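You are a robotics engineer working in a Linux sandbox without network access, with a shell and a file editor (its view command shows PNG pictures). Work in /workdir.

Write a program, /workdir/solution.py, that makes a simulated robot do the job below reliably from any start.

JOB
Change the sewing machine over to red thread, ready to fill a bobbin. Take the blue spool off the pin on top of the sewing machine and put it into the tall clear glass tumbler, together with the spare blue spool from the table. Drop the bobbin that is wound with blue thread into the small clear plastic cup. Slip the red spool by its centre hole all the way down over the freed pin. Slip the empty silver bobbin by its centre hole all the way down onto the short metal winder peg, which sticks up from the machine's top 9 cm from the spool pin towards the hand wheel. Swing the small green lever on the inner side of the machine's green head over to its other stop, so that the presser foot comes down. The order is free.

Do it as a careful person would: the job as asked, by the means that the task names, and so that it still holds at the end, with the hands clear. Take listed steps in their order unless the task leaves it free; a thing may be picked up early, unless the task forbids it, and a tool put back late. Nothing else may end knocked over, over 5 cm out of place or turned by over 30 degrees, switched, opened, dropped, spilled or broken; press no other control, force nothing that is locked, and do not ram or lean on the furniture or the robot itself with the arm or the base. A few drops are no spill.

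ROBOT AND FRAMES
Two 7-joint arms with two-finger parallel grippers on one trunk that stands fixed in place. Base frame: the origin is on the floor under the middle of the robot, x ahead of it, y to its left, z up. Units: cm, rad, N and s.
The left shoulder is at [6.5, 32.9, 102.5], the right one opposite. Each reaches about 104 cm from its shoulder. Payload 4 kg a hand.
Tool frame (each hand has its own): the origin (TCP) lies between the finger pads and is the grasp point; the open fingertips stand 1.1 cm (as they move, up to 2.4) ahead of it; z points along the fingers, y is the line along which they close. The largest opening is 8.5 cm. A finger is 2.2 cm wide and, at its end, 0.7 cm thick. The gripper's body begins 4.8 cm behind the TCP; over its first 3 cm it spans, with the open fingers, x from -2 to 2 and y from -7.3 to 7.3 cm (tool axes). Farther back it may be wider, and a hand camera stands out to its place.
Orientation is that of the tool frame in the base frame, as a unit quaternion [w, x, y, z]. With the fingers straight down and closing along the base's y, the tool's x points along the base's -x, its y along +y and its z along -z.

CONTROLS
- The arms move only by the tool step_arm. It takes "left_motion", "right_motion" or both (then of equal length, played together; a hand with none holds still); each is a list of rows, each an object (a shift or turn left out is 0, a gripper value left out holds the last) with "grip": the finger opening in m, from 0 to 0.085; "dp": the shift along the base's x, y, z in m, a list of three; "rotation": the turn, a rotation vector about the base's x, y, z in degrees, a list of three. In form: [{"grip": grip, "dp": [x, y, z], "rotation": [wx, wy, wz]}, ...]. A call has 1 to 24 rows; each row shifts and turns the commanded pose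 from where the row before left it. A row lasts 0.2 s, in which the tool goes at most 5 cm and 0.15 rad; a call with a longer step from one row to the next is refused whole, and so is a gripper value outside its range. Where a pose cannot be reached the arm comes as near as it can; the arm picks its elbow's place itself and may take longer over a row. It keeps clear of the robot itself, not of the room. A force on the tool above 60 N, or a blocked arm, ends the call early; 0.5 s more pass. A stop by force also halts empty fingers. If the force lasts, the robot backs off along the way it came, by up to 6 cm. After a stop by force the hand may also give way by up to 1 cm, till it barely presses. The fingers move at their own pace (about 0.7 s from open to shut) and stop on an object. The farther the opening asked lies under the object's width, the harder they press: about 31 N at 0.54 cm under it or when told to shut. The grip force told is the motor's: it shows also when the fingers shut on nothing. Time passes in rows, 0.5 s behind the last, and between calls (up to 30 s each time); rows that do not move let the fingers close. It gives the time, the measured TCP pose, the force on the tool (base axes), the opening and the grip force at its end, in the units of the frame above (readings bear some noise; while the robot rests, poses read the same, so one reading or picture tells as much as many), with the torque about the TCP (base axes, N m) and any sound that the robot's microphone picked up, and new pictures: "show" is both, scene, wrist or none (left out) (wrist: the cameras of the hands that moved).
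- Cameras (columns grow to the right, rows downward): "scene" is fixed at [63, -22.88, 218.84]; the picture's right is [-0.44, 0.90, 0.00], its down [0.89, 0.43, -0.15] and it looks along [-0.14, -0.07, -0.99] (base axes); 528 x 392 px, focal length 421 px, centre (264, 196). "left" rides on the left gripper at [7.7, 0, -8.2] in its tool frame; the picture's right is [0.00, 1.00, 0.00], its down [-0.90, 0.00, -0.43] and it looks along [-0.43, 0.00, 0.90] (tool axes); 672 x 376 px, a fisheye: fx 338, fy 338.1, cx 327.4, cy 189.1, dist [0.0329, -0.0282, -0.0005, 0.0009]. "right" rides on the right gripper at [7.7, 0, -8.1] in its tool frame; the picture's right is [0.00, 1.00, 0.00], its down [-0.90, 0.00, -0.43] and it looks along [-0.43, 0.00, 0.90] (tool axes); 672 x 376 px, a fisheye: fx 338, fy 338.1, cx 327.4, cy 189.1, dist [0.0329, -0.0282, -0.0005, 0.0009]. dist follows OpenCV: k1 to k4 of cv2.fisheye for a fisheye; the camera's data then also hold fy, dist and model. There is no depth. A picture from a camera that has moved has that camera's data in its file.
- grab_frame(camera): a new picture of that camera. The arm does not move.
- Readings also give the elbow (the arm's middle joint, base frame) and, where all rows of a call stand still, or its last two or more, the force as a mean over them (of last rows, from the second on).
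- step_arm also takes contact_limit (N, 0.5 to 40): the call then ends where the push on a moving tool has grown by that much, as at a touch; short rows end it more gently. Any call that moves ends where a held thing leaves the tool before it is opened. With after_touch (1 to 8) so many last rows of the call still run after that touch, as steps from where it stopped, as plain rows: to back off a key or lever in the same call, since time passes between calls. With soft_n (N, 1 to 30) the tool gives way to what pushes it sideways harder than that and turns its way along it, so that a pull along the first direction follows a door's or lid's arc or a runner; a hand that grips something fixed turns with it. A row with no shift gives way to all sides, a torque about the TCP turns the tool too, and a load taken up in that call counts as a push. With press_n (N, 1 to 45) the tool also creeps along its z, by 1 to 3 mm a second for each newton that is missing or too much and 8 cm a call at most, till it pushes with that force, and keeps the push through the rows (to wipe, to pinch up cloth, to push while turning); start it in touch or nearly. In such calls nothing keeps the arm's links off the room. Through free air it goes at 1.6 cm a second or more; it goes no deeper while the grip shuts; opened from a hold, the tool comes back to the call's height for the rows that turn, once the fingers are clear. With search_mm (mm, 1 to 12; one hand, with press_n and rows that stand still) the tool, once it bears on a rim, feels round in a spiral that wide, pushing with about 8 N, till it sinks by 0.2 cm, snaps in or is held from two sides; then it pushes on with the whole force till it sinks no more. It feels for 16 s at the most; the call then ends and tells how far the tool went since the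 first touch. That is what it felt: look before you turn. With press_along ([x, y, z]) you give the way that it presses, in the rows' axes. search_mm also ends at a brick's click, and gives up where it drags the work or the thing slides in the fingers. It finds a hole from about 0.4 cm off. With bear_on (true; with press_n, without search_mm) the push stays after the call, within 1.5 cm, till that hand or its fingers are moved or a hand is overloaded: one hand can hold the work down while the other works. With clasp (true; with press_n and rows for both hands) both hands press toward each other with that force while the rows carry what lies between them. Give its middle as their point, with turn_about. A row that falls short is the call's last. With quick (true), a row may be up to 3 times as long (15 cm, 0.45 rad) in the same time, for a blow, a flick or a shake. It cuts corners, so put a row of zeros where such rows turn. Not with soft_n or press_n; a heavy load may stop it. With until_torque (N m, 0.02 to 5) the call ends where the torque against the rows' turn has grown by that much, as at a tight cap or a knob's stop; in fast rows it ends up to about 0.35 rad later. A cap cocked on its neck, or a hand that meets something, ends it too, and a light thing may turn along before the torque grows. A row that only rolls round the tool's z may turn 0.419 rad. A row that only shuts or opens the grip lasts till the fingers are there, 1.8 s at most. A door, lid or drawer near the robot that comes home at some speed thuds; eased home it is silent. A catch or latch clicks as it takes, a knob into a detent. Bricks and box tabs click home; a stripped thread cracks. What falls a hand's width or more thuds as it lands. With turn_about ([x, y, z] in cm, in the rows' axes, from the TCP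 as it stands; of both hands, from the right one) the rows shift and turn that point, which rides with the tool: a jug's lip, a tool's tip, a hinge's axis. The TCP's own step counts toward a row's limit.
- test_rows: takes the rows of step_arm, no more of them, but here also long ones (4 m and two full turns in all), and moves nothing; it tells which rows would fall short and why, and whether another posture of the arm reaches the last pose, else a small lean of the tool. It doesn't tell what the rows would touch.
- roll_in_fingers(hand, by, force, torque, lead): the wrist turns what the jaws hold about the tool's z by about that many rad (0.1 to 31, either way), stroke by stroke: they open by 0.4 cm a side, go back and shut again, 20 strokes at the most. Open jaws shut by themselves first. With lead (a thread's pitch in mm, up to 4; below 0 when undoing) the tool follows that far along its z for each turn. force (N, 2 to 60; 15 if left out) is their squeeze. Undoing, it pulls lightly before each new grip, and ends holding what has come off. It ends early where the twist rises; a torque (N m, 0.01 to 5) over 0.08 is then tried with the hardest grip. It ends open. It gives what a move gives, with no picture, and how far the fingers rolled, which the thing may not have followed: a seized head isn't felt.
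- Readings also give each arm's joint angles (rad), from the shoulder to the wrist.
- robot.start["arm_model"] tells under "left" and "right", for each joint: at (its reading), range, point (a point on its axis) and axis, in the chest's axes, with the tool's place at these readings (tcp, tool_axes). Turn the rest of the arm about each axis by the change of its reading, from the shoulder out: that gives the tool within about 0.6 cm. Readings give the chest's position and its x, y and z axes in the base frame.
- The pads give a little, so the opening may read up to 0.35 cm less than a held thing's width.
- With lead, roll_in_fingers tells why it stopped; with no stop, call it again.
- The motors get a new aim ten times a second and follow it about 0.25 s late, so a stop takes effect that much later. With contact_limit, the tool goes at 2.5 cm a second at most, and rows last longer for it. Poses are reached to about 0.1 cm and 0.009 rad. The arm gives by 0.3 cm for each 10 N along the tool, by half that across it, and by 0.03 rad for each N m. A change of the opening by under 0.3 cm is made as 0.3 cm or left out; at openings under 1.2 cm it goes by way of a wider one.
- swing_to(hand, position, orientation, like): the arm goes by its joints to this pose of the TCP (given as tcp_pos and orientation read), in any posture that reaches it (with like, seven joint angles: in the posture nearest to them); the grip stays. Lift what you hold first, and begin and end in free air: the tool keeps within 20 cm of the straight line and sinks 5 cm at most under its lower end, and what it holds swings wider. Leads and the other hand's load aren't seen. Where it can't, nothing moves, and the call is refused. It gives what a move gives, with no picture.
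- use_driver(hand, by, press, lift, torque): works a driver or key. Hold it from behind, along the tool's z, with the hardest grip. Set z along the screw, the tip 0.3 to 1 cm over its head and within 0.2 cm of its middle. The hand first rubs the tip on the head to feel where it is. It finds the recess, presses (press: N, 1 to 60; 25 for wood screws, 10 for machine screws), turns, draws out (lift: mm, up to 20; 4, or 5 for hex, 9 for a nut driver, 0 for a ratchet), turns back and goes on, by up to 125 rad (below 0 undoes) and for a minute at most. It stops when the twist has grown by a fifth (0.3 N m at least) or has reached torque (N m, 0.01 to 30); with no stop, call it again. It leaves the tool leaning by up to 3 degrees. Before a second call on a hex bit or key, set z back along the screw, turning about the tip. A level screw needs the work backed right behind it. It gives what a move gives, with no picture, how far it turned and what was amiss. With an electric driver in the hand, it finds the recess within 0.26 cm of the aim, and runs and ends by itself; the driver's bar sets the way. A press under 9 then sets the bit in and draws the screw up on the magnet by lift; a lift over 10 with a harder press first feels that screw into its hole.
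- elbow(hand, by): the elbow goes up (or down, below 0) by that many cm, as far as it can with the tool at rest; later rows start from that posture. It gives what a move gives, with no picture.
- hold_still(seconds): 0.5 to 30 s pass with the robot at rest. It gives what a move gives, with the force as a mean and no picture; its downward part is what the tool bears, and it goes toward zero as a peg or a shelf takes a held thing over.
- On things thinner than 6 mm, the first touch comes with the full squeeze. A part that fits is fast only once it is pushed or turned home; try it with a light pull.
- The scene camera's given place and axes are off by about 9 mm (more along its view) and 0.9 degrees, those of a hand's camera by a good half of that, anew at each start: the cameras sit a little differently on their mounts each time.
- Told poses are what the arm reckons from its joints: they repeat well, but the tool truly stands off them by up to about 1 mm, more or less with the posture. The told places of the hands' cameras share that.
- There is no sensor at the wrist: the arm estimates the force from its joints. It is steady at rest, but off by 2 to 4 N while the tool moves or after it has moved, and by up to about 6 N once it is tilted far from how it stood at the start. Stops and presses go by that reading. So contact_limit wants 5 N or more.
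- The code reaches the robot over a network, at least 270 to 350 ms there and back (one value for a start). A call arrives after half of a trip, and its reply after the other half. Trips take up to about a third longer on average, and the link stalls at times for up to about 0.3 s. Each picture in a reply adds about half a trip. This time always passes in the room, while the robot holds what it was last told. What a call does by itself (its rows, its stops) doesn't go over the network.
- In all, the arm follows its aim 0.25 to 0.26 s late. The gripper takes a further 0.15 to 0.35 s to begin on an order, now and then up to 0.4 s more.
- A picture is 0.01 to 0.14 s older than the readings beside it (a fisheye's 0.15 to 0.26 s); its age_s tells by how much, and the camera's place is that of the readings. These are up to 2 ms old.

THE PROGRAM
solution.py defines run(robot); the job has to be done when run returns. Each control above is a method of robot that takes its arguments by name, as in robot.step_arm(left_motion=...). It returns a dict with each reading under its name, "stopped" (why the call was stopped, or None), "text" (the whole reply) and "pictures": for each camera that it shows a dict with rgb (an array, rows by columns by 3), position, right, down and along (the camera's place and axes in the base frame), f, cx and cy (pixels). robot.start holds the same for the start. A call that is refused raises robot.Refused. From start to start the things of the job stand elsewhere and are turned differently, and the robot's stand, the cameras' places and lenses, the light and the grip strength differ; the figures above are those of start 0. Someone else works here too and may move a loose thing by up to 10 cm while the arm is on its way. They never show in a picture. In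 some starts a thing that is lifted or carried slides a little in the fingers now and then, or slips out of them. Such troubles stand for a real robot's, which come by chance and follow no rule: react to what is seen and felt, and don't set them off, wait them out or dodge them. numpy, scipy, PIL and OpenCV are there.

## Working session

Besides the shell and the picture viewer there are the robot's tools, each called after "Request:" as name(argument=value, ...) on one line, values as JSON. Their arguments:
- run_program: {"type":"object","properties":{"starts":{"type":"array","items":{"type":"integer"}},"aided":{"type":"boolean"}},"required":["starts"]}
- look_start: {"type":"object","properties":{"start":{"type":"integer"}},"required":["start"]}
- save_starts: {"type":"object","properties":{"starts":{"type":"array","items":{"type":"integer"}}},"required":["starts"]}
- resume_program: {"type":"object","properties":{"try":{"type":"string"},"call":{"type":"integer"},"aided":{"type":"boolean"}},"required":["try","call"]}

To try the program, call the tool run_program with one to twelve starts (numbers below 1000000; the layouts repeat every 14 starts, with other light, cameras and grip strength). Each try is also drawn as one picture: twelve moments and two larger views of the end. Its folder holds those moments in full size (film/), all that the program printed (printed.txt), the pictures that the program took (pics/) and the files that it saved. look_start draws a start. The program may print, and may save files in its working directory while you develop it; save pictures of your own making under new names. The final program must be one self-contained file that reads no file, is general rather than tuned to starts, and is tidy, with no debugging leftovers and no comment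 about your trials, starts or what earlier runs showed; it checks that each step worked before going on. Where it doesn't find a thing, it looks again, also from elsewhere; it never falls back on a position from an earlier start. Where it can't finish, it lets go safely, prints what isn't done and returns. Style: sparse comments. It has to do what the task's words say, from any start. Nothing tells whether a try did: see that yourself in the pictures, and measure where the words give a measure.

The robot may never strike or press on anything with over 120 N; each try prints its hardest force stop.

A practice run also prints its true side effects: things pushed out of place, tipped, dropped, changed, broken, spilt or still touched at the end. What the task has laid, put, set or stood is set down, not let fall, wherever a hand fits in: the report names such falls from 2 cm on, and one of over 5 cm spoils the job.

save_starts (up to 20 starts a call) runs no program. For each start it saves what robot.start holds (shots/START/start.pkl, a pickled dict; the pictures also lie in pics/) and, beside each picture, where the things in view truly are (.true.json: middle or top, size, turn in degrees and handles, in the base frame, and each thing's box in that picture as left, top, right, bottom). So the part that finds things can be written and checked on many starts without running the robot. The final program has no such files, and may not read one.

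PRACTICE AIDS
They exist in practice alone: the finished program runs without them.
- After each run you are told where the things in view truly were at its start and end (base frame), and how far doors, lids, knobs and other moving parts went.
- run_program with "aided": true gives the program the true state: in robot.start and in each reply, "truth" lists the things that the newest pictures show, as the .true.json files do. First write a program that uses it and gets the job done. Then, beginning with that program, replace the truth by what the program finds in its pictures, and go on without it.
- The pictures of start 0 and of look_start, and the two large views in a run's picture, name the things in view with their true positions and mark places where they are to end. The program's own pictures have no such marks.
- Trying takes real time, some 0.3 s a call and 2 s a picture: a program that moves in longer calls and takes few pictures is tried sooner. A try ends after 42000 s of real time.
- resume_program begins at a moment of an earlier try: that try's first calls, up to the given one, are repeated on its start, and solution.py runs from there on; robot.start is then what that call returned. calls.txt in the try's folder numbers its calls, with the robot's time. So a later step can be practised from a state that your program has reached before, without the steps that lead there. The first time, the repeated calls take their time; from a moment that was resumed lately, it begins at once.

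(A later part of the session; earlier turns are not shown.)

```bash
cd /workdir/dev && cat parts/30_arm*
```

```text
# ---------------------------------------------------------------- moving the arms

@dataclass(eq=False)
class Option:
    """One way to do a step: the hand's poses, of which the first lies in free air."""
    poses: list
    cost: float = 0.0


@dataclass
class Ways:
    """The options for a step, the fingers' opening in it, and what they may come close to."""
    options: list
    opening: float = None
    skip: tuple = ()


@dataclass
class Plan:
    option: Option
    posture: np.ndarray
    cost: float
    route: list = None


def raised(pose, by):
    return pose[0] + by * UP, pose[1]


def paths(options):
    """Positions and axes at short intervals along each option."""
    p, r = (np.array([[pose[k] for pose in option.poses] for option in options]) for k in (0, 1))
    legs = [glide(p[:, k], r[:, k], p[:, k + 1], r[:, k + 1], 3.0) for k in range(p.shape[1] - 1)]
    return [np.concatenate(part, 1) for part in zip((p[:, :1], r[:, :1]), *legs)]


class Link:
    """The robot, with its latest readings."""

    def __init__(self, robot):
        self.robot, self.last = robot, robot.start

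    def call(self, control, **arguments):
        try:
            self.last = getattr(self.robot, control)(**arguments)
        except self.robot.Refused as refusal:
            raise NoWay(str(refusal)) from refusal
        return self.last

    def frame(self, camera):
        return self.robot.grab_frame(camera=camera)['pictures'][camera]


class Arm:
    """Plans and makes one arm's moves, while the other arm rests in the posture it began in."""

    def __init__(self, link, world, index):
        self.link, self.world, self.index, self.side = link, world, index, ('left', 'right')[index]
        start = link.robot.start
        self.chain = Chain(start['arm_model'][self.side], np.array(start['chest position']))
        self.aim = self.rest_pose = self.pose
        self.rest = self.q
        self.other = self.load = None
        self.random = np.random.default_rng(0)

    def reading(self, name):
        return np.array(self.link.last[f'{self.side}_{name}'])

    @property
    def pose(self):
        w, x, y, z = self.reading('orientation')
        return self.reading('tcp_pos'), Rotation.from_quat([x, y, z, w]).as_matrix()

    @property
    def q(self):
        return self.reading('joint angles')

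    @property
    def opening(self):
        return float(self.reading('opening'))

    def hand_gap(self, p, r, spheres, skip=()):
        centres = p[..., None, :] + spheres[:, :3] @ np.swapaxes(r, -1, -2)
        return (self.world.gap(centres, skip) - spheres[:, 3]).min(-1)

    def travel_gap(self, p, r):
        """Clearance of hand and load from all that is known, and from whatever may stand on the table."""
        spheres = hand_spheres(self.opening)
        if self.load:
            kind = self.load.kind
            ends = [self.load.centre + s * max(kind.height / 2 - 1, 0) * self.load.axis for s in (-1, 1)]
            spheres = np.vstack([spheres, [(*end, kind.radius + 0.3) for end in ends]])
        lowest = (p[..., 2:] + r[..., 2, :] @ spheres[:, :3].T - spheres[:, 3]).min(-1)
        return np.minimum(self.hand_gap(p, r, spheres), lowest - TRAVEL_Z)

    def body_gap(self, q):
        """Clearance of the links from the room, and of links and hand from the robot itself."""
        p, r, points, _ = self.chain.forward(q)
        links, radii = Chain.link_spheres(points)
        gap = (self.world.gap(links) - radii).min(1)
        hand = p[:, None] + np.array([[0, 0, -4], [0, 0, -13], [0, 0, -22], [8, 0, -10]]) @ np.swapaxes(r, 1, 2)
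        body, radii = np.concatenate([links, hand], 1), np.r_[radii, 7.5, 6, 6, 7]
        gap = np.minimum(gap, (box_gap(body, ROBOT_BOXES) - radii).min(1))
        shoulder = self.chain.shoulder
        for end in (shoulder - 30 * UP, points[:, 3:4]):
            gap = np.minimum(gap, (segment_gap(body[:, -4:], shoulder, end) - radii[-4:] - 7).min(1))
        tcp, _, far, _ = self.other.chain.forward(self.other.rest[None])
        line = [far[0, 1] - 30 * UP, far[0, 1], far[0, 3], far[0, 5], tcp[0]]
        for a, b, radius in zip(line, line[1:], (7, 8, 8, 12)):
            gap = np.minimum(gap, (segment_gap(body, a, b) - radii - radius).min(1))
        return gap

    def rehearse(self, q, p, r):
        """Follows each row of poses from its posture: the cost (inf where it fails), the last postures."""
        q, worst = q.copy(), np.zeros(len(q))
        for k in range(p.shape[1]):
            live = np.isfinite(worst)
            if not live.any():
                break
            moved, miss = self.chain.follow(q[live], p[live, k], r[live, k], 3)
            slack, gap = self.chain.slack(moved), self.body_gap(moved)
            jump = np.abs(moved - q[live]).max(1)
            cost = 6 * np.maximum(0.35 - slack, 0) + 0.3 * np.maximum(5 - gap, 0) + 4 * np.maximum(jump - 0.25, 0)
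            cost[(miss > 0.01) | (slack < 0) | (gap < 0) | (jump > 0.6)] = np.inf
            worst[live], q[live] = np.maximum(worst[live], cost), moved
        return worst, q

    def travel_cost(self, q):
        way = np.abs(q - self.q)
        return 0.5 * way.max(-1) + 0.2 * way.sum(-1)

    def option_costs(self, ways, p, r):
        """What each option costs for the hand alone; inf where it would hit something."""
        spheres = hand_spheres(ways.opening or self.opening)
        gap = self.hand_gap(p, r, spheres, ways.skip).min(1)
        crowding = np.maximum(2 - self.hand_gap(p, r, spheres[PAD_SPHERES:], ways.skip).min(1), 0)
        return np.where(gap > -0.08, [option.cost for option in ways.options] + 0.8 * crowding, np.inf)

    def is_clear(self, ways, option):
        spheres = hand_spheres(ways.opening or self.opening)
        return self.hand_gap(*paths([option]), spheres, ways.skip).min() > -0.3

    def plans(self, ways):
        """The workable options with their postures, cheapest first."""
        if not ways.options:
            return []
        p, r = paths(ways.options)
        cost = self.option_costs(ways, p, r)
        free = np.flatnonzero(np.isfinite(cost))
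        q, owner = self.chain.postures(p[free, 0], r[free, 0])
        owner = free[owner]
        total = cost[owner] + self.travel_cost(q)
        best = np.argsort(total)[:600]
        q, owner = q[best], owner[best]
        total = total[best] + self.rehearse(q, p[owner], r[owner])[0] + 0.5
        return [Plan(ways.options[owner[k]], q[k], total[k]) for k in np.argsort(total) if np.isfinite(total[k])]

    def effort(self, ways):
        return min((plan.cost for plan in self.plans(ways)), default=np.inf)

    def routes_to(self, p1, r1):
        """Straight moves from here to a pose: direct, or over a raised level."""
        p0, r0 = self.aim
        yield [(p1, r1)]
        front = self.world.axes[:, 1]
        for level in (100, 108, 116, 124):
            a, b = (np.r_[p[:2], max(p[2], level)] for p in (p0, p1))
            if level > min(p0[2], p1[2]):
                yield [(a, r0), (b, r1), (p1, r1)]
                ahead = [p + front * max(24 - self.world.to_machine(p)[1], 0) for p in (a, b)]
                yield [(a, r0), (ahead[0], r0), (ahead[1], r1), (b, r1), (p1, r1)]

    def keeps_clear(self, p, r, goal, margin):
        """Whether the hand keeps the margin, which shrinks toward both ends of its way."""
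        here = min(self.travel_gap(*self.aim), 0) + np.linalg.norm(p - self.aim[0], axis=1) / 4
        there = np.linalg.norm(p - goal, axis=1) / 4
        return bool(np.all(self.travel_gap(p, r) > np.minimum(np.minimum(here, there), margin) - 0.2))

    def straight_plan(self, ways, option):
        """A plan that gets to the option by straight moves, if there is one."""
        p, r = paths([option])
        for route in self.routes_to(*option.poses[0]):
            stops = [self.aim] + route
            way = [np.concatenate(part) for part in zip(*(glide(*a, *b) for a, b in zip(stops, stops[1:])))]
            if self.keeps_clear(*way, p[0, 0], 1.7):
                strain, end = self.rehearse(self.q[None], way[0][None], way[1][None])
                cost = strain / 3 + self.rehearse(end, p, r)[0] + self.travel_cost(end)
                cost += self.option_costs(replace(ways, options=[option]), p, r)
                if np.isfinite(cost[0]):
                    return Plan(option, end[0], cost[0], route)
        return None

    def swing_is_clear(self, q0, q1, goal):
        shares = np.linspace(0, 1, int(np.abs(q1 - q0).max() / 0.05) + 2)[1:, None]
        q = q0 + shares * (q1 - q0)
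        return np.all(self.body_gap(q) > -0.3) and self.keeps_clear(*self.chain.forward(q)[:2], goal, 3.0)

    def joint_route(self, posture):
        """Postures that lead clear of everything to the given one, by as few detours as will do."""
        goal = self.chain.forward(posture[None])[0][0]
        if self.swing_is_clear(self.q, posture, goal):
            return [posture]
        ends = []
        for q in (self.q, posture):
            p, r = self.chain.forward(q[None])[:2]
            back = unit(np.r_[self.chain.shoulder[:2] - p[0, :2], 0])
            high, miss = self.chain.follow(q[None], p + 10 * UP + 6 * back, r, 8)
            good = miss[0] < 0.01 and self.chain.slack(high)[0] > 0 and self.swing_is_clear(q, high[0], goal)
            ends.append(high[0] if good else q)
        if self.swing_is_clear(*ends, goal):
            return ends + [posture]
        vias = ends[0] + self.random.uniform(0.2, 0.8, (600, 1)) * (ends[1] - ends[0])
        vias += self.random.normal(size=(600, 7)) * self.random.uniform(0.1, 0.8, (600, 1))
        good = (self.body_gap(vias) > 1) & (self.travel_gap(*self.chain.forward(vias)[:2]) > 4)
        vias = vias[good & (self.chain.slack(vias) > 0)]
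        length = sum(np.linalg.norm((vias - q) * [2, 2, 2, 2, 1, 1, 1], axis=1) for q in ends)
        for via in vias[np.argsort(length)][:120]:
            if self.swing_is_clear(ends[0], via, goal) and self.swing_is_clear(via, ends[1], goal):
                return [ends[0], via, ends[1], posture]
        return None

    def swing(self, posture, pose=None):
        start = self.q
        if pose is None and np.abs(posture - start).max() < 0.01:
            return
        p, r = self.chain.forward(start + np.linspace(0, 1, 21)[:, None] * (posture - start))[:2]
        stray = np.linalg.norm(p - np.linspace(p[0], p[-1], 21), axis=1).max()
        if stray > 12 or p[:, 2].min() < min(p[0, 2], p[-1, 2]) - 3:
            self.swing((start + posture) / 2)
            self.swing(posture, pose)
            return
        p, r = pose or (p[-1], r[-1])
        x, y, z, w = Rotation.from_matrix(r).as_quat().tolist()
        self.link.call('swing_to', hand=self.side, position=p.tolist(), orientation=[w, x, y, z], like=posture.tolist())
        self.aim = (p, r)
        self.check_arrival()

    def swing_round(self, posture, pose):
        route = self.joint_route(posture)
        if route is None:
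            raise NoWay('no clear way leads there')
        for q in route[:-1]:
            self.swing(q)
        self.swing(posture, pose)

    def reach(self, ways):
        """Brings the hand to the first pose of the best option, and returns that option."""
        plans = self.plans(ways)
        straight = [self.straight_plan(ways, option) for option in list(dict.fromkeys(p.option for p in plans))[:4]]
        setting_out = self.aim
        for plan in sorted(plans[:8] + [plan for plan in straight if plan], key=lambda plan: plan.cost):
            if plan.route and self.aim is setting_out:
                self.move(*plan.route)
                return plan.option
            with suppress(NoWay):
                self.swing_round(plan.posture, plan.option.poses[0])
                return plan.option
        raise NoWay('no clear way leads there')

    def back_off(self):
        """Leaves tight quarters, straight up or else backward."""
        p, r = self.aim
        for way in (UP, -r[:, 2]):
            path = p + np.arange(20)[:, None] * way
            gaps = self.travel_gap(path, r)
            end = np.argmax(gaps > 1)
            if gaps[end] > 1 and gaps[:end + 1].min() > gaps[0] - 0.3:
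                self.move((path[end], r), shift=1.5)
                return

    def park(self):
        self.back_off()
        try:
            self.swing_round(self.rest, self.rest_pose)
        except NoWay:
            self.reach(Ways([Option([(self.rest_pose[0], tool_axes(azimuth, 0))]) for azimuth in AZIMUTHS]))
            self.rest, self.rest_pose = self.q, self.aim

    def check_arrival(self):
        stopped = self.link.last['stopped']
        p, r = self.pose
        if stopped or np.linalg.norm(p - self.aim[0]) > 0.8 or np.linalg.norm(turn_between(r, self.aim[1])) > 0.06:
            self.aim = (p, r)
            raise Trouble(f'the {self.side} hand did not arrive: {stopped}')

    def rows(self, poses, shift):
        """Rows in the steps that the robot resolves, so that the aim stays its commanded pose."""
        rows = []
        for pose in poses:
            for p, r in zip(*glide(*self.aim, *pose, shift)):
                step = np.round(p - self.aim[0], 2)
                spin = np.round(np.degrees(turn_between(self.aim[1], r)), 2)
                self.aim = (self.aim[0] + step, turn(rad(spin)) @ self.aim[1])
                rows.append({'dp': (step / 100).tolist(), 'rotation': spin.tolist()})
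        return rows

    def play(self, rows, **limits):
        """Tells whether the rows were stopped; a load that is gone is a trouble."""
        stopped = any(self.link.call('step_arm', **{f'{self.side}_motion': rows[k:k + 24]}, **limits)['stopped']
                      for k in range(0, len(rows), 24))
        if stopped:
            self.aim = self.pose
        if self.load and self.opening < 1.4 * self.load.kind.radius:
            raise Trouble(f'the {self.load.kind.name} left the fingers')
        return stopped

    def move(self, *poses, shift=4.0):
        self.play(self.rows(poses, shift))
        self.check_arrival()

    def feel(self, *poses, limit=8.0):
        """A slow move that ends at a touch; tells whether there was one."""
        return self.play(self.rows(poses, 0.5), contact_limit=limit)

    def press(self, *places, shift=0.25):
        """Aims at places that the hand may be kept from, and returns where it rests."""
        if self.play(self.rows([(place, self.aim[1]) for place in places], shift) + [{}]):
            raise Trouble(f'the {self.side} hand was stopped: {self.link.last["stopped"]}')
        return self.pose[0]

    def creep(self, goal, give, step):
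        """Goes down step by step till the hand lags behind by give more than before; tells whether it did."""
        lag = self.pose[0][2] - self.aim[0][2]
        places = glide(*self.aim, goal, self.aim[1], step)[0]
        return any(self.press(place)[2] - place[2] > lag + give for place in places)

    def ease(self):
        """Stops pressing down."""
        self.press(np.r_[self.aim[0][:2], self.pose[0][2]], shift=0.5)

    def grip(self, opening):
        self.link.call('step_arm', **{f'{self.side}_motion': [{'grip': float(opening) / 100}]})
```

```bash
cd /workdir/dev && cat parts/40_job* | head -420
```

```text
# ---------------------------------------------------------------- grasps and places

@dataclass
class Grasp:
    """The pads' point, across from their middle and back from their tip, that meets the thing's axis at a height."""
    tilt: float
    across: float
    back: float
    height: float
    cost: float = 0.0

    def load(self, kind):
        """The thing in the tool frame."""
        axis = UP @ tool_axes(0, self.tilt)
        hold = np.array([self.across, 0, finger_reach(1.9 * kind.radius) - self.back])
        return Thing(kind, hold + (kind.height / 2 - self.height) * axis, axis)


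def firm_grasps(kind, tilts):
    """Grasps for the tilts in degrees, the first being the best liked."""
    if kind.height == RED_SPOOL.height:
        return [Grasp(rad(tilt), 0, 1.4, 3.7, 0.6 * k) for k, tilt in enumerate(tilts)]
    return [Grasp(rad(tilt), -0.85 * np.sin(rad(tilt)), 0.5, 0.85, 0.6 * k) for k, tilt in enumerate(tilts)]


def tip_grasps(across, lean):
    """Grasps at a spool's very top, which leave the fingers room in the tumbler."""
    return [Grasp(rad(tilt) + lean, across, 0.5, 4.5) for tilt in (12, 2, 21, 28, 35, 44)]


def carrying(load, foot, azimuth, lean=0.0):
    """The hand's pose that stands the load on its foot, leaning toward the azimuth."""
    r = tool_axes(azimuth, np.arctan2(load.axis[0], -load.axis[2]) - lean)
    return foot - r @ load.foot, r


def viewing(point, distance, slant, azimuth=None):
    options = []
    for farther, steeper, toward in product((0, 5, 11), (0, 14, -12), AZIMUTHS):
        r = tool_axes(toward, rad(slant - steeper + 17))
        eye = point - (distance + farther) * tool_axes(toward, rad(slant - steeper))[:, 2]
        wish = 0 if azimuth is None else 8 * np.linalg.norm(heading(toward) - heading(azimuth))
        options.append(Option([(eye - r @ CAMERA_PLACE, r)], 0.15 * farther + 0.08 * abs(steeper) + wish))
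    return Ways(options)


def picking(thing, grasp, skip=()):
    """View, hover, grasp and lift."""
    load, options = grasp.load(thing.kind), []
    lift = max(TRAVEL_Z + 1.5 - thing.foot[2], 5.2)
    for azimuth in AZIMUTHS:
        p, r = at = carrying(load, thing.foot, azimuth)
        view = p - 8 * r[:, 2] + 2 * UP
        view[2] = max(view[2], TRAVEL_Z + 5)
        options.append(Option([(view, r), raised(at, thing.kind.height - grasp.height + 2.5), at, raised(at, lift)]))
    return Ways(options, 2 * thing.kind.radius + 1.2, (thing, 'pin', 'peg', *skip))


def setting_down(load, spot):
    ats = [carrying(load, spot, azimuth) for azimuth in AZIMUTHS]
    options = [Option([raised(at, TRAVEL_Z + 1.5 - spot[2]), raised(at, 3), at]) for at in ats]
    return Ways(options, 2 * load.kind.radius + 1.0)


def threading(load, seat, top):
    """Beside the pin with its foot in view, above it, and down over it."""
    options = []
    for azimuth in AZIMUTHS:
        at = carrying(load, seat.top, azimuth)
        above = raised(at, top - seat.top[2] + 1.5)
        options.append(Option([(above[0] - 3.4 * load.kind.radius * heading(azimuth), at[1]), above, at]))
    return Ways(options, 2 * load.kind.radius + 0.5, ('pin', 'peg'))


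def peeking(load, vessel, azimuth, lean=0.0):
    return carrying(load, np.r_[vessel.centre[:2], TRAVEL_Z + 2] - 4.5 * heading(azimuth), azimuth, lean)


def dropping(load, cup):
    ats = [carrying(load, cup.top - 0.9 * UP, azimuth) for azimuth in AZIMUTHS]
    options = [Option([peeking(load, cup, azimuth), raised(at, 4), at]) for azimuth, at in zip(AZIMUTHS, ats)]
    return Ways(options, 2 * load.kind.radius + 0.5, (cup,))


def deepest_foot(load, offset, lean):
    """How low the spool's foot gets at this offset in the tumbler before the opened fingers meet the glass."""
    p, r = carrying(load, np.array([offset, 0, 0]), 0, lean)
    edges = p + finger_edges(3.3) @ r.T
    for foot in TUMBLER_FLOOR + np.arange(0.5, 4.5, 0.1):
        heights = edges[:, 2] + foot
        room = np.interp(heights, *TUMBLER_INSIDE) + 0.03 - np.hypot(edges[:, 0], edges[:, 1])
        if np.all((room > 0) | (heights > TUMBLER_INSIDE[0][1] + 0.1)):
            break
    return foot


def stowing(load, tumbler, taken):
    """Two spools only just fit: the first leans into the near half, the second goes opposite to it."""
    if taken is None:
        slots = [(-1.65, FIRST_LEAN, AZIMUTHS, 0 * AZIMUTHS)]
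    else:
        turns = rad(np.arange(-40, 41, 8))
        slots = [(offset, 0, azimuth_of(-offset * taken) + turns, 12 * turns ** 2) for offset in (1.58, -1.58)]
    options = []
    for offset, lean, azimuths, costs in slots:
        foot = deepest_foot(load, offset, lean)
        fall = foot - TUMBLER_FLOOR
        for azimuth, cost in zip(azimuths, costs):
            at = carrying(load, np.r_[tumbler.centre[:2], foot] + offset * heading(azimuth), azimuth, lean)
            poses = [peeking(load, tumbler, azimuth, lean), raised(at, tumbler.top[2] + 1.5 - foot), at]
            options.append(Option(poses, cost + 2 * fall + 6 * max(fall - 1.8, 0)))
    return Ways(options, 3.3, (tumbler,))


def lever_pushing(world):
    """The shut fingertips come down on the lever and follow its arc."""
    options = []
    for tilt, azimuth in product(rad([55, 70]), rad(np.arange(-120, -29, 15))):
        r = tool_axes(world.yaw + azimuth, tilt)
        arc = []
        for angle in np.linspace(LEVER_UP, LEVER_DOWN, 6):
            touch = LEVER_PIVOT + turn([angle, 0, 0]) @ [0, 4.1, LEVER_RADIUS]
            arc.append((world.to_base(touch) - r @ [-1.1, 0, finger_reach(0) - 0.1], r))
        above = raised(arc[0], 1.5)
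        options.append(Option([(above[0] - 9 * r[:, 2], r), above, *arc], 2 * abs(azimuth + rad(80))))
    return Ways(options, 0.1, ('lever',))


# ---------------------------------------------------------------- the job

class Job:
    def __init__(self, robot):
        self.link, self.world = Link(robot), World()
        self.eyes = Eyes(self.link, self.world)
        self.arms = [Arm(self.link, self.world, index) for index in (0, 1)]
        self.arms[0].other, self.arms[1].other = self.arms[::-1]
        self.arm = self.held = self.taken = self.pin = self.peg = None
        self.used, self.spare, self.red = Thing(BLUE_SPOOL), Thing(BLUE_SPOOL), Thing(RED_SPOOL)
        self.wound, self.empty = Thing(BLUE_BOBBIN), Thing(EMPTY_BOBBIN)
        self.tumbler, self.cup = Thing(TUMBLER), Thing(CUP)
        self.stowed = 0

    def work(self):
        """Does the steps, trying again those that fail; returns the ones left."""
        steps = {'spare blue spool into the tumbler': lambda: self.stow(self.spare),
                 'blue spool from the pin into the tumbler': lambda: self.stow(self.used),
                 'red spool onto the pin': self.mount_spool,
                 'empty bobbin onto the winder peg': self.mount_bobbin,
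                 'blue bobbin into the cup': self.drop_bobbin,
                 'presser foot down': self.lower_foot}
        if any(self.attempt(self.survey) for _ in range(3)):
            for _ in range(3):
                for name, step in list(steps.items()):
                    if self.attempt(step) or self.attempt(step):
                        del steps[name]
        if self.held:
            self.attempt(self.recover)
        self.attempt(lambda: self.use(None))
        return list(steps)

    def attempt(self, step):
        try:
            step()
            return True
        except Trouble as trouble:
            print('Trouble:', trouble)
        for _ in range(3):
            with suppress(Trouble):
                self.recover()
                break
        return False

    def recover(self):
        """Gets the hand free and empty."""
        arm = self.arm
        if self.held and arm.opening < 0.6:
            self.lose(self.release())
        if arm:
            arm.back_off()
        if self.held:
            for spot in self.free_spots(arm):
                if np.isfinite(arm.effort(setting_down(arm.load, spot))):
                    self.set_down(spot)
                    return

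    def use(self, arm):
        if self.arm and self.arm is not arm:
            self.arm.park()
        self.arm = arm

    def preference(self, arm):
        return 0 if arm is self.arm else 2 if arm in self.eyes.calibrated else 3

    def best_arm(self, ways):
        efforts = {arm: arm.effort(ways) + self.preference(arm) for arm in self.arms}
        if np.isinf(min(efforts.values())):
            raise NoWay('neither arm gets there')
        return min(efforts, key=efforts.get)

    # -------- looking

    def view(self, *where):
        self.arm.reach(viewing(*where))
        return self.eyes.look(self.arm)

    def circle(self, point):
        """Looks at a point from several sides, which tells how the hand's camera sits."""
        self.view(point, 26, 20)
        azimuth = azimuth_of(self.arm.aim[1][:, 0])
        for distance, slant, aside in ((19, 20, -35), (19, 20, 35), (24, 40, 0)):
            self.view(point, distance, slant, azimuth + rad(aside))
        self.eyes.calibrated.add(self.arm)

    def survey(self):
        world, eyes = self.world, self.eyes
        self.use(None)
        score, world.origin, world.yaw = find_machine(Picture(self.link.frame('scene')))
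        if score < 0.2:
            raise Trouble('the sewing machine is not in view')
        world.doubt = 3.0
        point = world.to_base([-3, 1, 112])
        self.use(self.best_arm(viewing(point, 32, 20)))
        for azimuth in (None, *(world.yaw - rad([90, 30, 150]))):
            self.arm.reach(viewing(point, 32, 20, azimuth))
            found = find_pin_and_winder(eyes.take(self.arm), world)
            if found:
                break
        else:
            raise Trouble('the spool pin and the winder are not in view')
        spool, self.peg = found
        world.place(self.used, spool)
        world.align(self.used.centre, self.peg.centre)
        world.doubt = 1.0
        eyes.fixed, eyes.loose = [self.used, self.peg], [self.tumbler, self.cup, self.spare, self.red, self.wound, self.empty]
        eyes.look(self.arm)
        self.circle(world.to_base([-3, 1, 112]))
        world.align(self.used.centre, self.peg.centre)
        world.doubt = 0.0
        self.pin = standing_on(FELT, world.to_base(PIN_FOOT) - FELT.height * UP)
        with suppress(Trouble):
            self.search(*eyes.loose)

    def search(self, *things):
        """Looks for those of the things whose place is not known: where they last were, then all over the table."""
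        world = self.world
        places = [np.r_[thing.centre[:2], TABLE_Z + 2] for thing in things
                  if thing not in world.things and thing.centre is not None]
        places += [world.to_base([x, 27, TABLE_Z + 2]) for x in (18, 0, 36)]
        for azimuth, place in product((None, *(world.yaw - rad([90, 20]))), places):
            if all(thing in world.things for thing in things):
                return
            with suppress(NoWay):
                self.view(place, 32, 38, azimuth)
        missing = [thing.kind.name for thing in things if thing not in world.things]
        if missing:
            raise Trouble('not found: ' + ', '.join(missing))

    def approach(self, make_ways, target=None, peek=None):
        """Goes to the second pose of the best option, checking by eye at both poses that it still suits."""
        arm, eyes = self.arm, self.eyes
        for _ in range(5):
            ways = make_ways()
            planned = option = arm.reach(ways)
            index = ways.options.index(planned)
            if not arm.load:
                arm.grip(ways.opening)
            for k in (0, 1):
                if k:
                    arm.move(option.poses[1], shift=2)
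                picture = eyes.look(arm)
                if peek and not k:
                    peek(picture)
                ways = make_ways()
                option = ways.options[index]
                unseen = target in eyes.loose and target not in eyes.seen
                if unseen or np.linalg.norm(option.poses[2][0] - planned.poses[2][0]) > 1 or not arm.is_clear(ways, option):
                    break
            else:
                return option
            arm.move(planned.poses[0])
            if unseen:
                self.world.forget(target)
                self.search(target)
        raise Trouble('the way keeps changing')

    # -------- taking and leaving

    def choose(self, thing, grasps, placing):
        """The arms and grasps that can place the thing, and the best of them that can also pick it."""
        able, best, least = [], None, np.inf
        for grasp, arm in product(grasps, self.arms):
            cost = grasp.cost + self.preference(arm)
            cost += arm.effort(placing(grasp.load(thing.kind))) if cost + 3 < least else np.inf
            if np.isfinite(cost):
                able.append((cost, arm, grasp))
                cost += arm.effort(picking(thing, grasp)) if cost + 1 < least else np.inf
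                if cost < least:
                    best, least = (arm, grasp), cost
        return [choice for _, *choice in sorted(able, key=lambda entry: entry[0])], best

    def fetch(self, thing, grasps, placing):
        """Picks the thing in a way that suits its place, if need be from a better spot on the table."""
        if self.held:
            raise Trouble(f'the {self.held.kind.name} is still in hand')
        self.search(thing)
        able, best = self.choose(thing, grasps, placing)
        if not best and able:
            self.shift_aside(thing, *able[0])
            _, best = self.choose(thing, grasps, placing)
        if not best:
            raise NoWay(f'no grasp suits the {thing.kind.name}')
        self.pick(thing, *best)

    def shift_aside(self, thing, next_arm, next_grasp):
        for spot in self.free_spots(next_arm):
            if np.isfinite(next_arm.effort(picking(standing_on(thing.kind, spot), next_grasp))):
                _, best = self.choose(thing, firm_grasps(thing.kind, (45, 25, 5, 58)), partial(setting_down, spot=spot))
                if best:
                    self.pick(thing, *best)
                    self.set_down(spot)
                    return

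    def free_spots(self, arm):
        """Roomy spots on the table, those handiest for the arm first."""
        world = self.world
        local = level_grid(np.arange(-12, 39, 2.0), np.arange(18, 34, 2.0), TABLE_Z).reshape(-1, 3)
        spots, room = world.to_base(local), box_gap(local, list(MACHINE_BOXES.values())) - 2
        for thing in world.things:
            if thing.centre[2] < TRAVEL_Z:
                room = np.minimum(room, np.linalg.norm((spots - thing.centre)[:, :2], axis=1) - thing.kind.radius)
        cost = 0.15 * np.abs(np.linalg.norm((spots - arm.chain.shoulder)[:, :2], axis=1) - 52) - np.minimum(room, 9)
        chosen = []
        for k in np.argsort(cost):
            if room[k] > 4 and all(np.linalg.norm(spots[k] - spot) > 5 for spot in chosen):
                chosen.append(spots[k])
        return chosen[:8]

    def pick(self, thing, arm, grasp):
        self.use(arm)
        if arm not in self.eyes.calibrated:
            self.circle(np.r_[thing.centre[:2], max(thing.centre[2], TRAVEL_Z + 2)])
        _, hover, at, lifted = self.approach(lambda: picking(thing, grasp), thing).poses
        if arm.feel(hover, at) and arm.pose[0][2] > at[0][2] + 0.4:
            raise Trouble(f'the fingers met something above the {thing.kind.name}')
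        arm.grip(0)
        if not 0.8 < arm.opening / 2 / thing.kind.radius < 1.1:
            arm.grip(2 * thing.kind.radius + 1.2)
            raise Trouble(f'the fingers missed the {thing.kind.name}')
        self.held, arm.load = thing, grasp.load(thing.kind)
        self.world.forget(thing)
        self.eyes.ignore(thing)
        self.eyes.fit_load(self.eyes.take(arm), arm)
        arm.move(lifted, shift=1.5)

    def release(self):
        thing, arm = self.held, self.arm
        there = arm.load.carried_by(*arm.pose)
        thing.centre, thing.axis, thing.track = there.centre, there.axis, []
        self.held = arm.load = None
        return thing

    def let_go(self, opening):
        self.arm.ease()
        self.arm.grip(max(opening, self.arm.opening + 0.35))
        return self.release()

    def lose(self, thing):
        self.world.forget(thing)
        self.eyes.ignore(thing)
        self.eyes.loose.append(thing)

    def set_down(self, spot):
        arm, kind = self.arm, self.held.kind
        clear, _, at = self.approach(lambda: setting_down(arm.load, spot)).poses
        arm.move(raised(at, 0.8), shift=1)
        arm.creep(at[0] - UP, 0.15, 0.25)
        thing = self.let_go(2 * kind.radius + 1.0)
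        self.world.place(thing, standing_on(kind, np.r_[thing.centre[:2], TABLE_Z]))
        self.eyes.loose.append(thing)
        arm.move(clear, shift=2)

    # -------- the steps

    def stow(self, spool):
        tumbler = self.tumbler
        self.search(tumbler)
        grasps = tip_grasps(-0.65, FIRST_LEAN) if self.taken is None else tip_grasps(0.65, 0)
        self.fetch(spool, grasps, lambda load: stowing(load, tumbler, self.taken))
        arm = self.arm
        peek, above, at = self.approach(lambda: stowing(arm.load, tumbler, self.taken), tumbler, self.count_spools).poses
        place = tumbler.centre
        inside = raised(above, TUMBLER_FLOOR + 5.7 - arm.load.carried_by(*above).foot[2])
        if arm.feel(above, inside):
            raise Trouble('the spool met the tumbler')
        self.check_unmoved(tumbler, place)
        if self.taken is None or self.pass_neighbour(inside[0]):
            arm.creep(at[0], 0.3, 0.5)
        self.let_go(3.3)
        arm.move(above, peek, shift=1.5)
        if not self.verify(tumbler, lambda picture: self.count_spools(picture) > self.stowed or self.shows_blue(picture, tumbler)):
            self.lose(spool)
            raise Trouble('the spool is not in the tumbler')
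        self.stowed += 1

    def count_spools(self, picture):
        """Counts the spools that stand in the tumbler, and notes where a single one stands."""
        spools = self.eyes.inside(picture, self.tumbler, BLUE_SPOOL, TUMBLER_FLOOR)
        if len(spools) == 1:
            self.taken = (spools[0].centre - self.tumbler.centre) * [1, 1, 0]
        return len(spools)

    def pass_neighbour(self, start):
        """Lowers the held spool past the top of the one in the tumbler, out where the glass is wider."""
        arm = self.arm
        foot = (arm.load.carried_by(start, arm.aim[1]).foot - self.tumbler.centre) * [1, 1, 0]
        wide = 3.25 - np.linalg.norm(foot - self.taken)
        for more in (0, 0.15, 0.3):
            out = start + np.clip(wide + more, more, 0.3 + more / 2) * unit(foot)
```

```bash
cd /workdir/dev && cat parts/40_job* | tail -n +421; cat parts/90_dev*; cat lib.py ed.py b1.py
```

```text
            arm.press(np.r_[arm.aim[0][:2], start[2]], out)
            if not arm.creep(out - 1.4 * UP, 0.2, 0.3):
                return not arm.creep(start - 2.4 * UP, 0.4, 0.5)
        return False

    def check_unmoved(self, vessel, place):
        self.eyes.look(self.arm)
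        if np.linalg.norm(vessel.centre - place) > 1.2:
            raise Trouble(f'the {vessel.kind.name} has been moved')

    def shows_blue(self, picture, vessel):
        """Whether a reel that did not stay upright shows its thread in the vessel."""
        grid = level_grid(*[np.linspace(-0.5, 0.5, 21) * vessel.kind.radius] * 2, 2).reshape(-1, 3)
        return share_of(picture, vessel.foot + grid, 2, 0.15) > 0.03

    def verify(self, thing, test):
        """Tests a picture from here, then pictures of the thing from elsewhere."""
        if test(self.eyes.look(self.arm)):
            return True
        return any(test(self.view(thing.top, distance, slant)) for distance, slant in ((27, 8), (22, 30)))

    def drop_bobbin(self):
        cup = self.cup
        self.search(cup)
        self.fetch(self.wound, firm_grasps(BLUE_BOBBIN, (25, 10, 45, 58)), partial(dropping, cup=cup))
        arm = self.arm
        peek, above, at = self.approach(lambda: dropping(arm.load, cup), cup).poses
        place = cup.centre
        if arm.feel(above, at):
            raise Trouble('the hand met the cup')
        self.check_unmoved(cup, place)
        self.let_go(2.5)
        arm.move(above, peek, shift=1.5)
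        if not self.verify(cup, lambda picture: self.eyes.inside(picture, cup, BLUE_BOBBIN, CUP_FLOOR) or self.shows_blue(picture, cup)):
            self.lose(self.wound)
            raise Trouble('the bobbin is not in the cup')

    def mount_spool(self):
        if self.used in self.eyes.fixed:
            raise Trouble('the pin is not free')
        self.thread(self.red, self.pin, PIN_TOP, clearance=0.09, firm=0.5)

    def mount_bobbin(self):
        self.thread(self.empty, self.peg, PEG_TOP, clearance=0.04, firm=1.3)

    def thread(self, reel, seat, top, clearance, firm):
        """Slips a reel over a pin; firm is the hand's lag by which it is pushed home."""
        eyes = self.eyes
        self.fetch(reel, firm_grasps(reel.kind, (45, 30, 15, 56)), partial(threading, seat=seat, top=top))
        arm = self.arm
        eyes.ignore(seat)
        eyes.fixed.append(seat)
        beside, above, at = self.approach(lambda: threading(arm.load, seat, top)).poses
        arm.move(above)
        self.find_hole(at[0] + (top - seat.top[2]) * UP, clearance)
        for give in (firm, firm, 0.6 * firm):
            arm.creep(np.r_[arm.aim[0][:2], at[0][2] - 4], give, 0.4)
            eyes.fit_load(eyes.take(arm), arm)
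            if arm.load.carried_by(*arm.pose).foot[2] < seat.top[2] + 0.25:
                break
        if arm.load.carried_by(*arm.pose).foot[2] > top - 0.8:
            raise Trouble(f'the {reel.kind.name} does not go over the {seat.kind.name}')
        self.let_go(2 * reel.kind.radius + 0.5)
        eyes.ignore(seat)
        self.world.place(reel, standing_on(reel.kind, np.r_[reel.foot[:2], seat.top[2]]))
        arm.move(raised(above, 0.5), raised(beside, 0.5), shift=2)
        if not self.verify(reel, partial(self.is_seated, reel=reel, seat=seat)):
            if reel not in eyes.fixed:
                self.lose(reel)
            raise Trouble(f'the {reel.kind.name} is not down on the {seat.kind.name}')
        eyes.ignore(reel)

    def is_seated(self, picture, reel, seat):
        found, fit = settle(picture, reel, [*sliding(0.08), [0, 0, 1.2, 0, 0, 0]])
        if not is_there(picture, found, fit):
            return False
        if found.foot[2] < seat.top[2] + 0.5:
            return True
        self.world.place(reel, found)
        self.eyes.fixed.append(reel)
        return False

    def find_hole(self, entry, clearance):
        """Taps the reel on the pin's tip, each time where its hole most likely is, till it sinks."""
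        arm = self.arm
        grid = level_grid(*[np.arange(-0.6, 0.61, 0.02)] * 2, 0)
        away = np.linalg.norm(grid, axis=-1)
        prior = sum(weight * np.exp(-0.5 * (away / spread) ** 2) for weight, spread in ((1, 0.06), (0.06, 0.14), (0.004, 0.3)))
        spot = np.array([clearance + 0.13, 0, 0])
        arm.press(entry + spot + 0.7 * UP, shift=0.5)
        if not arm.creep(entry + spot - 0.9 * UP, 0.25, 0.15):
            return
        depth, taps, bias = arm.aim[0][2] - entry[2], [arm.pose[0] - entry], np.zeros(3)
        for _ in range(70):
            sunk = [tap[2] < np.percentile(taps, 80, axis=0)[2] - 0.07 for tap in taps]
            if sunk[-1]:
                return
            belief = prior.copy()
            for tap, went_in in zip(taps, sunk):
                near = np.exp(-(np.linalg.norm((grid - tap)[..., :2], axis=-1) / clearance) ** 4)
                belief *= near + 0.02 if went_in else 1 - 0.9 * near
            bias += 0.4 * (taps[-1] - spot) * [1, 1, 0]
            spot = grid.reshape(-1, 3)[ndimage.gaussian_filter(belief, 35 * clearance).argmax()]
            low = entry + spot - bias + depth * UP
            arm.press(arm.aim[0] + 0.8 * UP, arm.aim[0] + 0.8 * UP, low + 0.8 * UP, low + 0.8 * UP, low, low, shift=0.3)
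            taps.append(arm.pose[0] - entry)
        raise Trouble('the hole was not found')

    def lower_foot(self):
        if self.held:
            raise Trouble(f'the {self.held.kind.name} is still in hand')
        ways = lever_pushing(self.world)
        self.use(self.best_arm(ways))
        arm = self.arm
        if arm not in self.eyes.calibrated:
            self.circle(self.pin.centre + 3 * UP)
        clear, above, *arc = arm.reach(ways).poses
        arm.grip(0)
        arm.move(above)
        if not arm.feel(*arc, limit=35):
            arm.creep(arc[-1][0] - 2.5 * UP, 0.3, 0.2)
        arm.ease()
        arm.move(raised(arm.aim, 0.6), (arm.aim[0] + 0.6 * UP - 4 * clear[1][:, 2], clear[1]), clear, shift=2)
        if not lever_is_down(self.eyes.take(arm), self.world):
            raise Trouble('the lever is not down')


def run(robot):
    for step in Job(robot).work():
        print('Not done:', step)


# ---------------------------------------------------------------- DEV LOGGING
import pickle, time, traceback, sys as _sys
np.set_printoptions(precision=2, suppress=True, linewidth=200)
LOG, JOB = [], []
NAMES = {4.0: 'tumbler', 3.0: 'dosing cup', 1.55: 'thread spool', 1.05: 'bobbin', 1.75: 'spool pin', 0.85: 'bobbin winder'}


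def _true(T, thing):
    c = [t for t in T or [] if t['name'] == NAMES[thing.kind.radius]]
    return min(c, key=lambda t: np.linalg.norm(np.array(t.get('centre', t.get('top'))) - thing.centre), default=None)


def _frame(self, camera):
    r = self.robot.grab_frame(camera=camera)
    job = JOB[0]
    names = [f.name for f in traceback.extract_stack()[:-1] if f.name not in ('take', 'look', '_look', 'wrapped', '<lambda>', '<genexpr>', 'attempt', 'work')]
    pic = dict(r['pictures'][camera]); pic['png'] = cv2.imencode('.png', pic.pop('rgb'))[1]
    arm = job.arm
    state = lambda t: (t.kind.name, None if t.centre is None else t.centre.copy(), t.axis.copy())
    LOG.append(dict(tag='.'.join(names[-3:]), side=camera, pic=pic, truth=r.get('truth'), t=self.last['t'], pose=arm and arm.pose, opening=arm and arm.opening,
                    load=arm and arm.load and state(arm.load), mounts=job.eyes.mounts.copy(), origin=job.world.origin, yaw=job.world.yaw,
                    things=[state(t) for t in job.world.things + job.eyes.fixed]))
    return r['pictures'][camera]
Link.frame = _frame


def _report(arm, things):
    T = LOG[-1]['truth']; out = []
    for t in things:
        u = _true(T, t)
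        out.append(t.kind.name.replace(' ', '_') + ('' if not u else str((t.centre - np.array(u.get('centre', u.get('top'))))[:2])))
    return ' '.join(out)


_old_look = Eyes.look
def _look(self, arm):
    t0 = time.process_time(); before = {t: t.centre.copy() for t in self.world.things}
    picture = _old_look(self, arm)
    print(f"  [{len(LOG) - 1}] t{LOG[-1]['t']:.0f} {LOG[-1]['tag']} {arm.side[0]} cpu{time.process_time() - t0:.1f}:", _report(arm, self.seen))
    for t, c in before.items():
        if np.linalg.norm(t.centre - c) > 1 and arm in self.calibrated: print('   MOVED', t.kind.name, t.centre - c)
    return picture
Eyes.look = _look

_old_fit = Eyes.fit_load
def _fit(self, picture, arm):
    before = arm.load
    _old_fit(self, picture, arm)
    held = arm.load.carried_by(*arm.pose); u = _true(LOG[-1]['truth'], held)
    pitch = lambda l: np.degrees(np.arctan2(l.axis[0], -l.axis[2]))
    s = f'    load[{len(LOG) - 1}] {arm.load.centre} pitch {pitch(arm.load):.1f} change {arm.load.centre - before.centre} {pitch(arm.load) - pitch(before):.1f} op {arm.opening}'
    if u: s += f" err {held.centre - u['centre']} tilt {u['tilt']} believed {np.degrees(np.arccos(held.axis[2])):.0f}"
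    print(s)
Eyes.fit_load = _fit


def _trace(cls, name, show=None):
    old = getattr(cls, name)
    def wrapped(self, *a, **k):
        t0 = time.process_time()
        if cls is Job and not show: print(f'{name}', *[x.kind.name if isinstance(x, Thing) else x.side if isinstance(x, Arm) else f'tilt{np.degrees(x.tilt):.0f}' if isinstance(x, Grasp) else JOB[0].world.to_machine(x) if isinstance(x, np.ndarray) and x.shape == (3,) else '' for x in a], 't', self.link.last['t'])
        r = old(self, *a, **k)
        if show: print('   ', name, show(self, a, r), f'cpu{time.process_time() - t0:.1f}')
        return r
    setattr(cls, name, wrapped)
for _n in 'survey stow drop_bobbin mount_spool mount_bobbin lower_foot pick set_down recover shift_aside find_hole lose'.split(): _trace(Job, _n)
_trace(Job, 'choose', lambda s, a, r: ([(x.side[0], round(np.degrees(g.tilt))) for x, g in r[0]], r[1] and (r[1][0].side, round(np.degrees(r[1][1].tilt)))))
_trace(Job, 'count_spools', lambda s, a, r: (r, s.taken))
_trace(Job, 'pass_neighbour', lambda s, a, r: r)
_trace(Job, 'shows_blue', lambda s, a, r: r)
_trace(Job, 'is_seated', lambda s, a, r: r)
_trace(Job, 'let_go', lambda s, a, r: (r.foot, s.arm.opening))
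_trace(Arm, 'park', lambda s, a, r: s.side)
_trace(Arm, 'reach', lambda s, a, r: f"{s.side} az {(np.degrees(azimuth_of(s.aim[1][:, 0]) - s.world.yaw) + 180) % 360 - 180:.0f} q {s.q}")
_trace(Arm, 'creep', lambda s, a, r: f"{r} left {s.pose[0] - a[0]} lag {s.pose[0] - s.aim[0]} F {s.reading('wrist_force')}")
_trace(Arm, 'feel', lambda s, a, r: f"{r} left {s.pose[0] - a[-1][0]}")
_old_press = Arm.press
def _press(self, *a, **k):
    r = _old_press(self, *a, **k)
    f = _sys._getframe(1)
    if f.f_code.co_name == 'find_hole': print('      tap', r - f.f_locals['entry'], self.reading('wrist_force'))
    return r
Arm.press = _press
_old_call = Link.call
def _call(self, control, **k):
    try: r = _old_call(self, control, **k)
    except NoWay as e: print('   REFUSED', e); raise
    if r['stopped']: print('   STOPPED', r['stopped'], 't', r['t'])
    for line in r['text'].split('\n'):
        if 'sound' in line or 'heard' in line: print('   SOUND', line, 't', r['t'])
    return r
Link.call = _call


def run(robot):
    JOB.append(Job(robot))
    try:
        for step in JOB[0].work(): print('Not done:', step)
    except Exception:
        print('CRASH', traceback.format_exc())
    print('mounts', JOB[0].eyes.mounts / MOUNT_SPREAD, 'end t', JOB[0].link.last['t'])
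    pickle.dump(dict(log=LOG[:110]), open('log.pkl', 'wb'))
import numpy as np, pickle, glob, sys, cv2, time
np.set_printoptions(precision=2, suppress=True, linewidth=170)
def build(*names):
    import types
    m=types.ModuleType('sol'); sys.modules['sol']=m
    exec(compile(''.join(open(f'/workdir/dev/parts/{n}.py').read() for n in names),'sol','exec'),m.__dict__); return m
def sheet(ims,cols,f='/workdir/dev/z.png'):
    H=max(i.shape[0] for i in ims);W=max(i.shape[1] for i in ims)
    ims=[cv2.copyMakeBorder(np.ascontiguousarray(i),0,H-i.shape[0]+2,0,W-i.shape[1]+2,0) for i in ims]
    while len(ims)%cols: ims.append(np.zeros_like(ims[0]))
    cv2.imwrite(f,np.vstack([np.hstack(ims[k:k+cols]) for k in range(0,len(ims),cols)]))
def bgr(logs,gain=1): return np.ascontiguousarray(np.clip(logs*gain,0,255).astype(np.uint8)[...,::-1])
def text(im,s,y=14): cv2.putText(im,s,(3,y),0,0.42,(0,255,255),1); return im

def runlog(f):
    d=pickle.load(open(f,'rb'))
    if isinstance(d,list): d=dict(log=d,origin=np.array([27,-87,0.]),yaw=0.)
    for e in d['log']:
        if 'png' in e['pic']: e['pic']['rgb']=cv2.imdecode(e['pic']['png'],1)
    return d

ALL=('00_head','10_pic','20_kin','25_see','27_eyes','30_arm','40_job')
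class FakeArm:
    def __init__(s,side): s.side=side; s.index=int(side=='right'); s.load=None
    def set(s,e,S=None):
        s.pose=e['pose']; s.opening=e['opening']; s.pic=e['pic']
        if S and e.get('load'): s.load=thing(S,e['load'])
        else: s.load=None
        return s
    def frame(s,c): return s.pic
def thing(S,st):
    k=[v for v in vars(S).values() if isinstance(v,S.Kind) and v.name==st[0]][0]
    return S.Thing(k,st[1],st[2])
def picture(S,e):
    a=FakeArm(e['side']).set(e,S); W=S.World(); W.origin,W.yaw=e['origin'],e['yaw']; W.things=[thing(S,t) for t in e['things'] if t[0] not in('winder peg','spool pin')]
    return S.Picture(e['pic'],e['mounts'][a.index],a),W,a
def sub(f,a,b):
    f='/workdir/dev/parts/'+f+'.py'
    s=open(f).read(); assert s.count(a)==1,(f,a,s.count(a)); open(f,'w').write(s.replace(a,b))
def between(f,a,b,new):
    f='/workdir/dev/parts/'+f+'.py'
    s=open(f).read(); assert s.count(a)==1,(f,a,s.count(a)); i=s.index(a); j=s.index(b,i) if b else len(s); open(f,'w').write(s[:i]+new+s[j:])
from lib import *
d=runlog(sys.argv[1]); L=d['log']
print(len(L),[ (k,e['tag']) for k,e in enumerate(L)])
idx=[int(a) for a in sys.argv[2:]]
sheet([text(bgr(L[k]['pic']['rgb']),f"{k} {L[k]['tag']}") for k in idx],3)
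```

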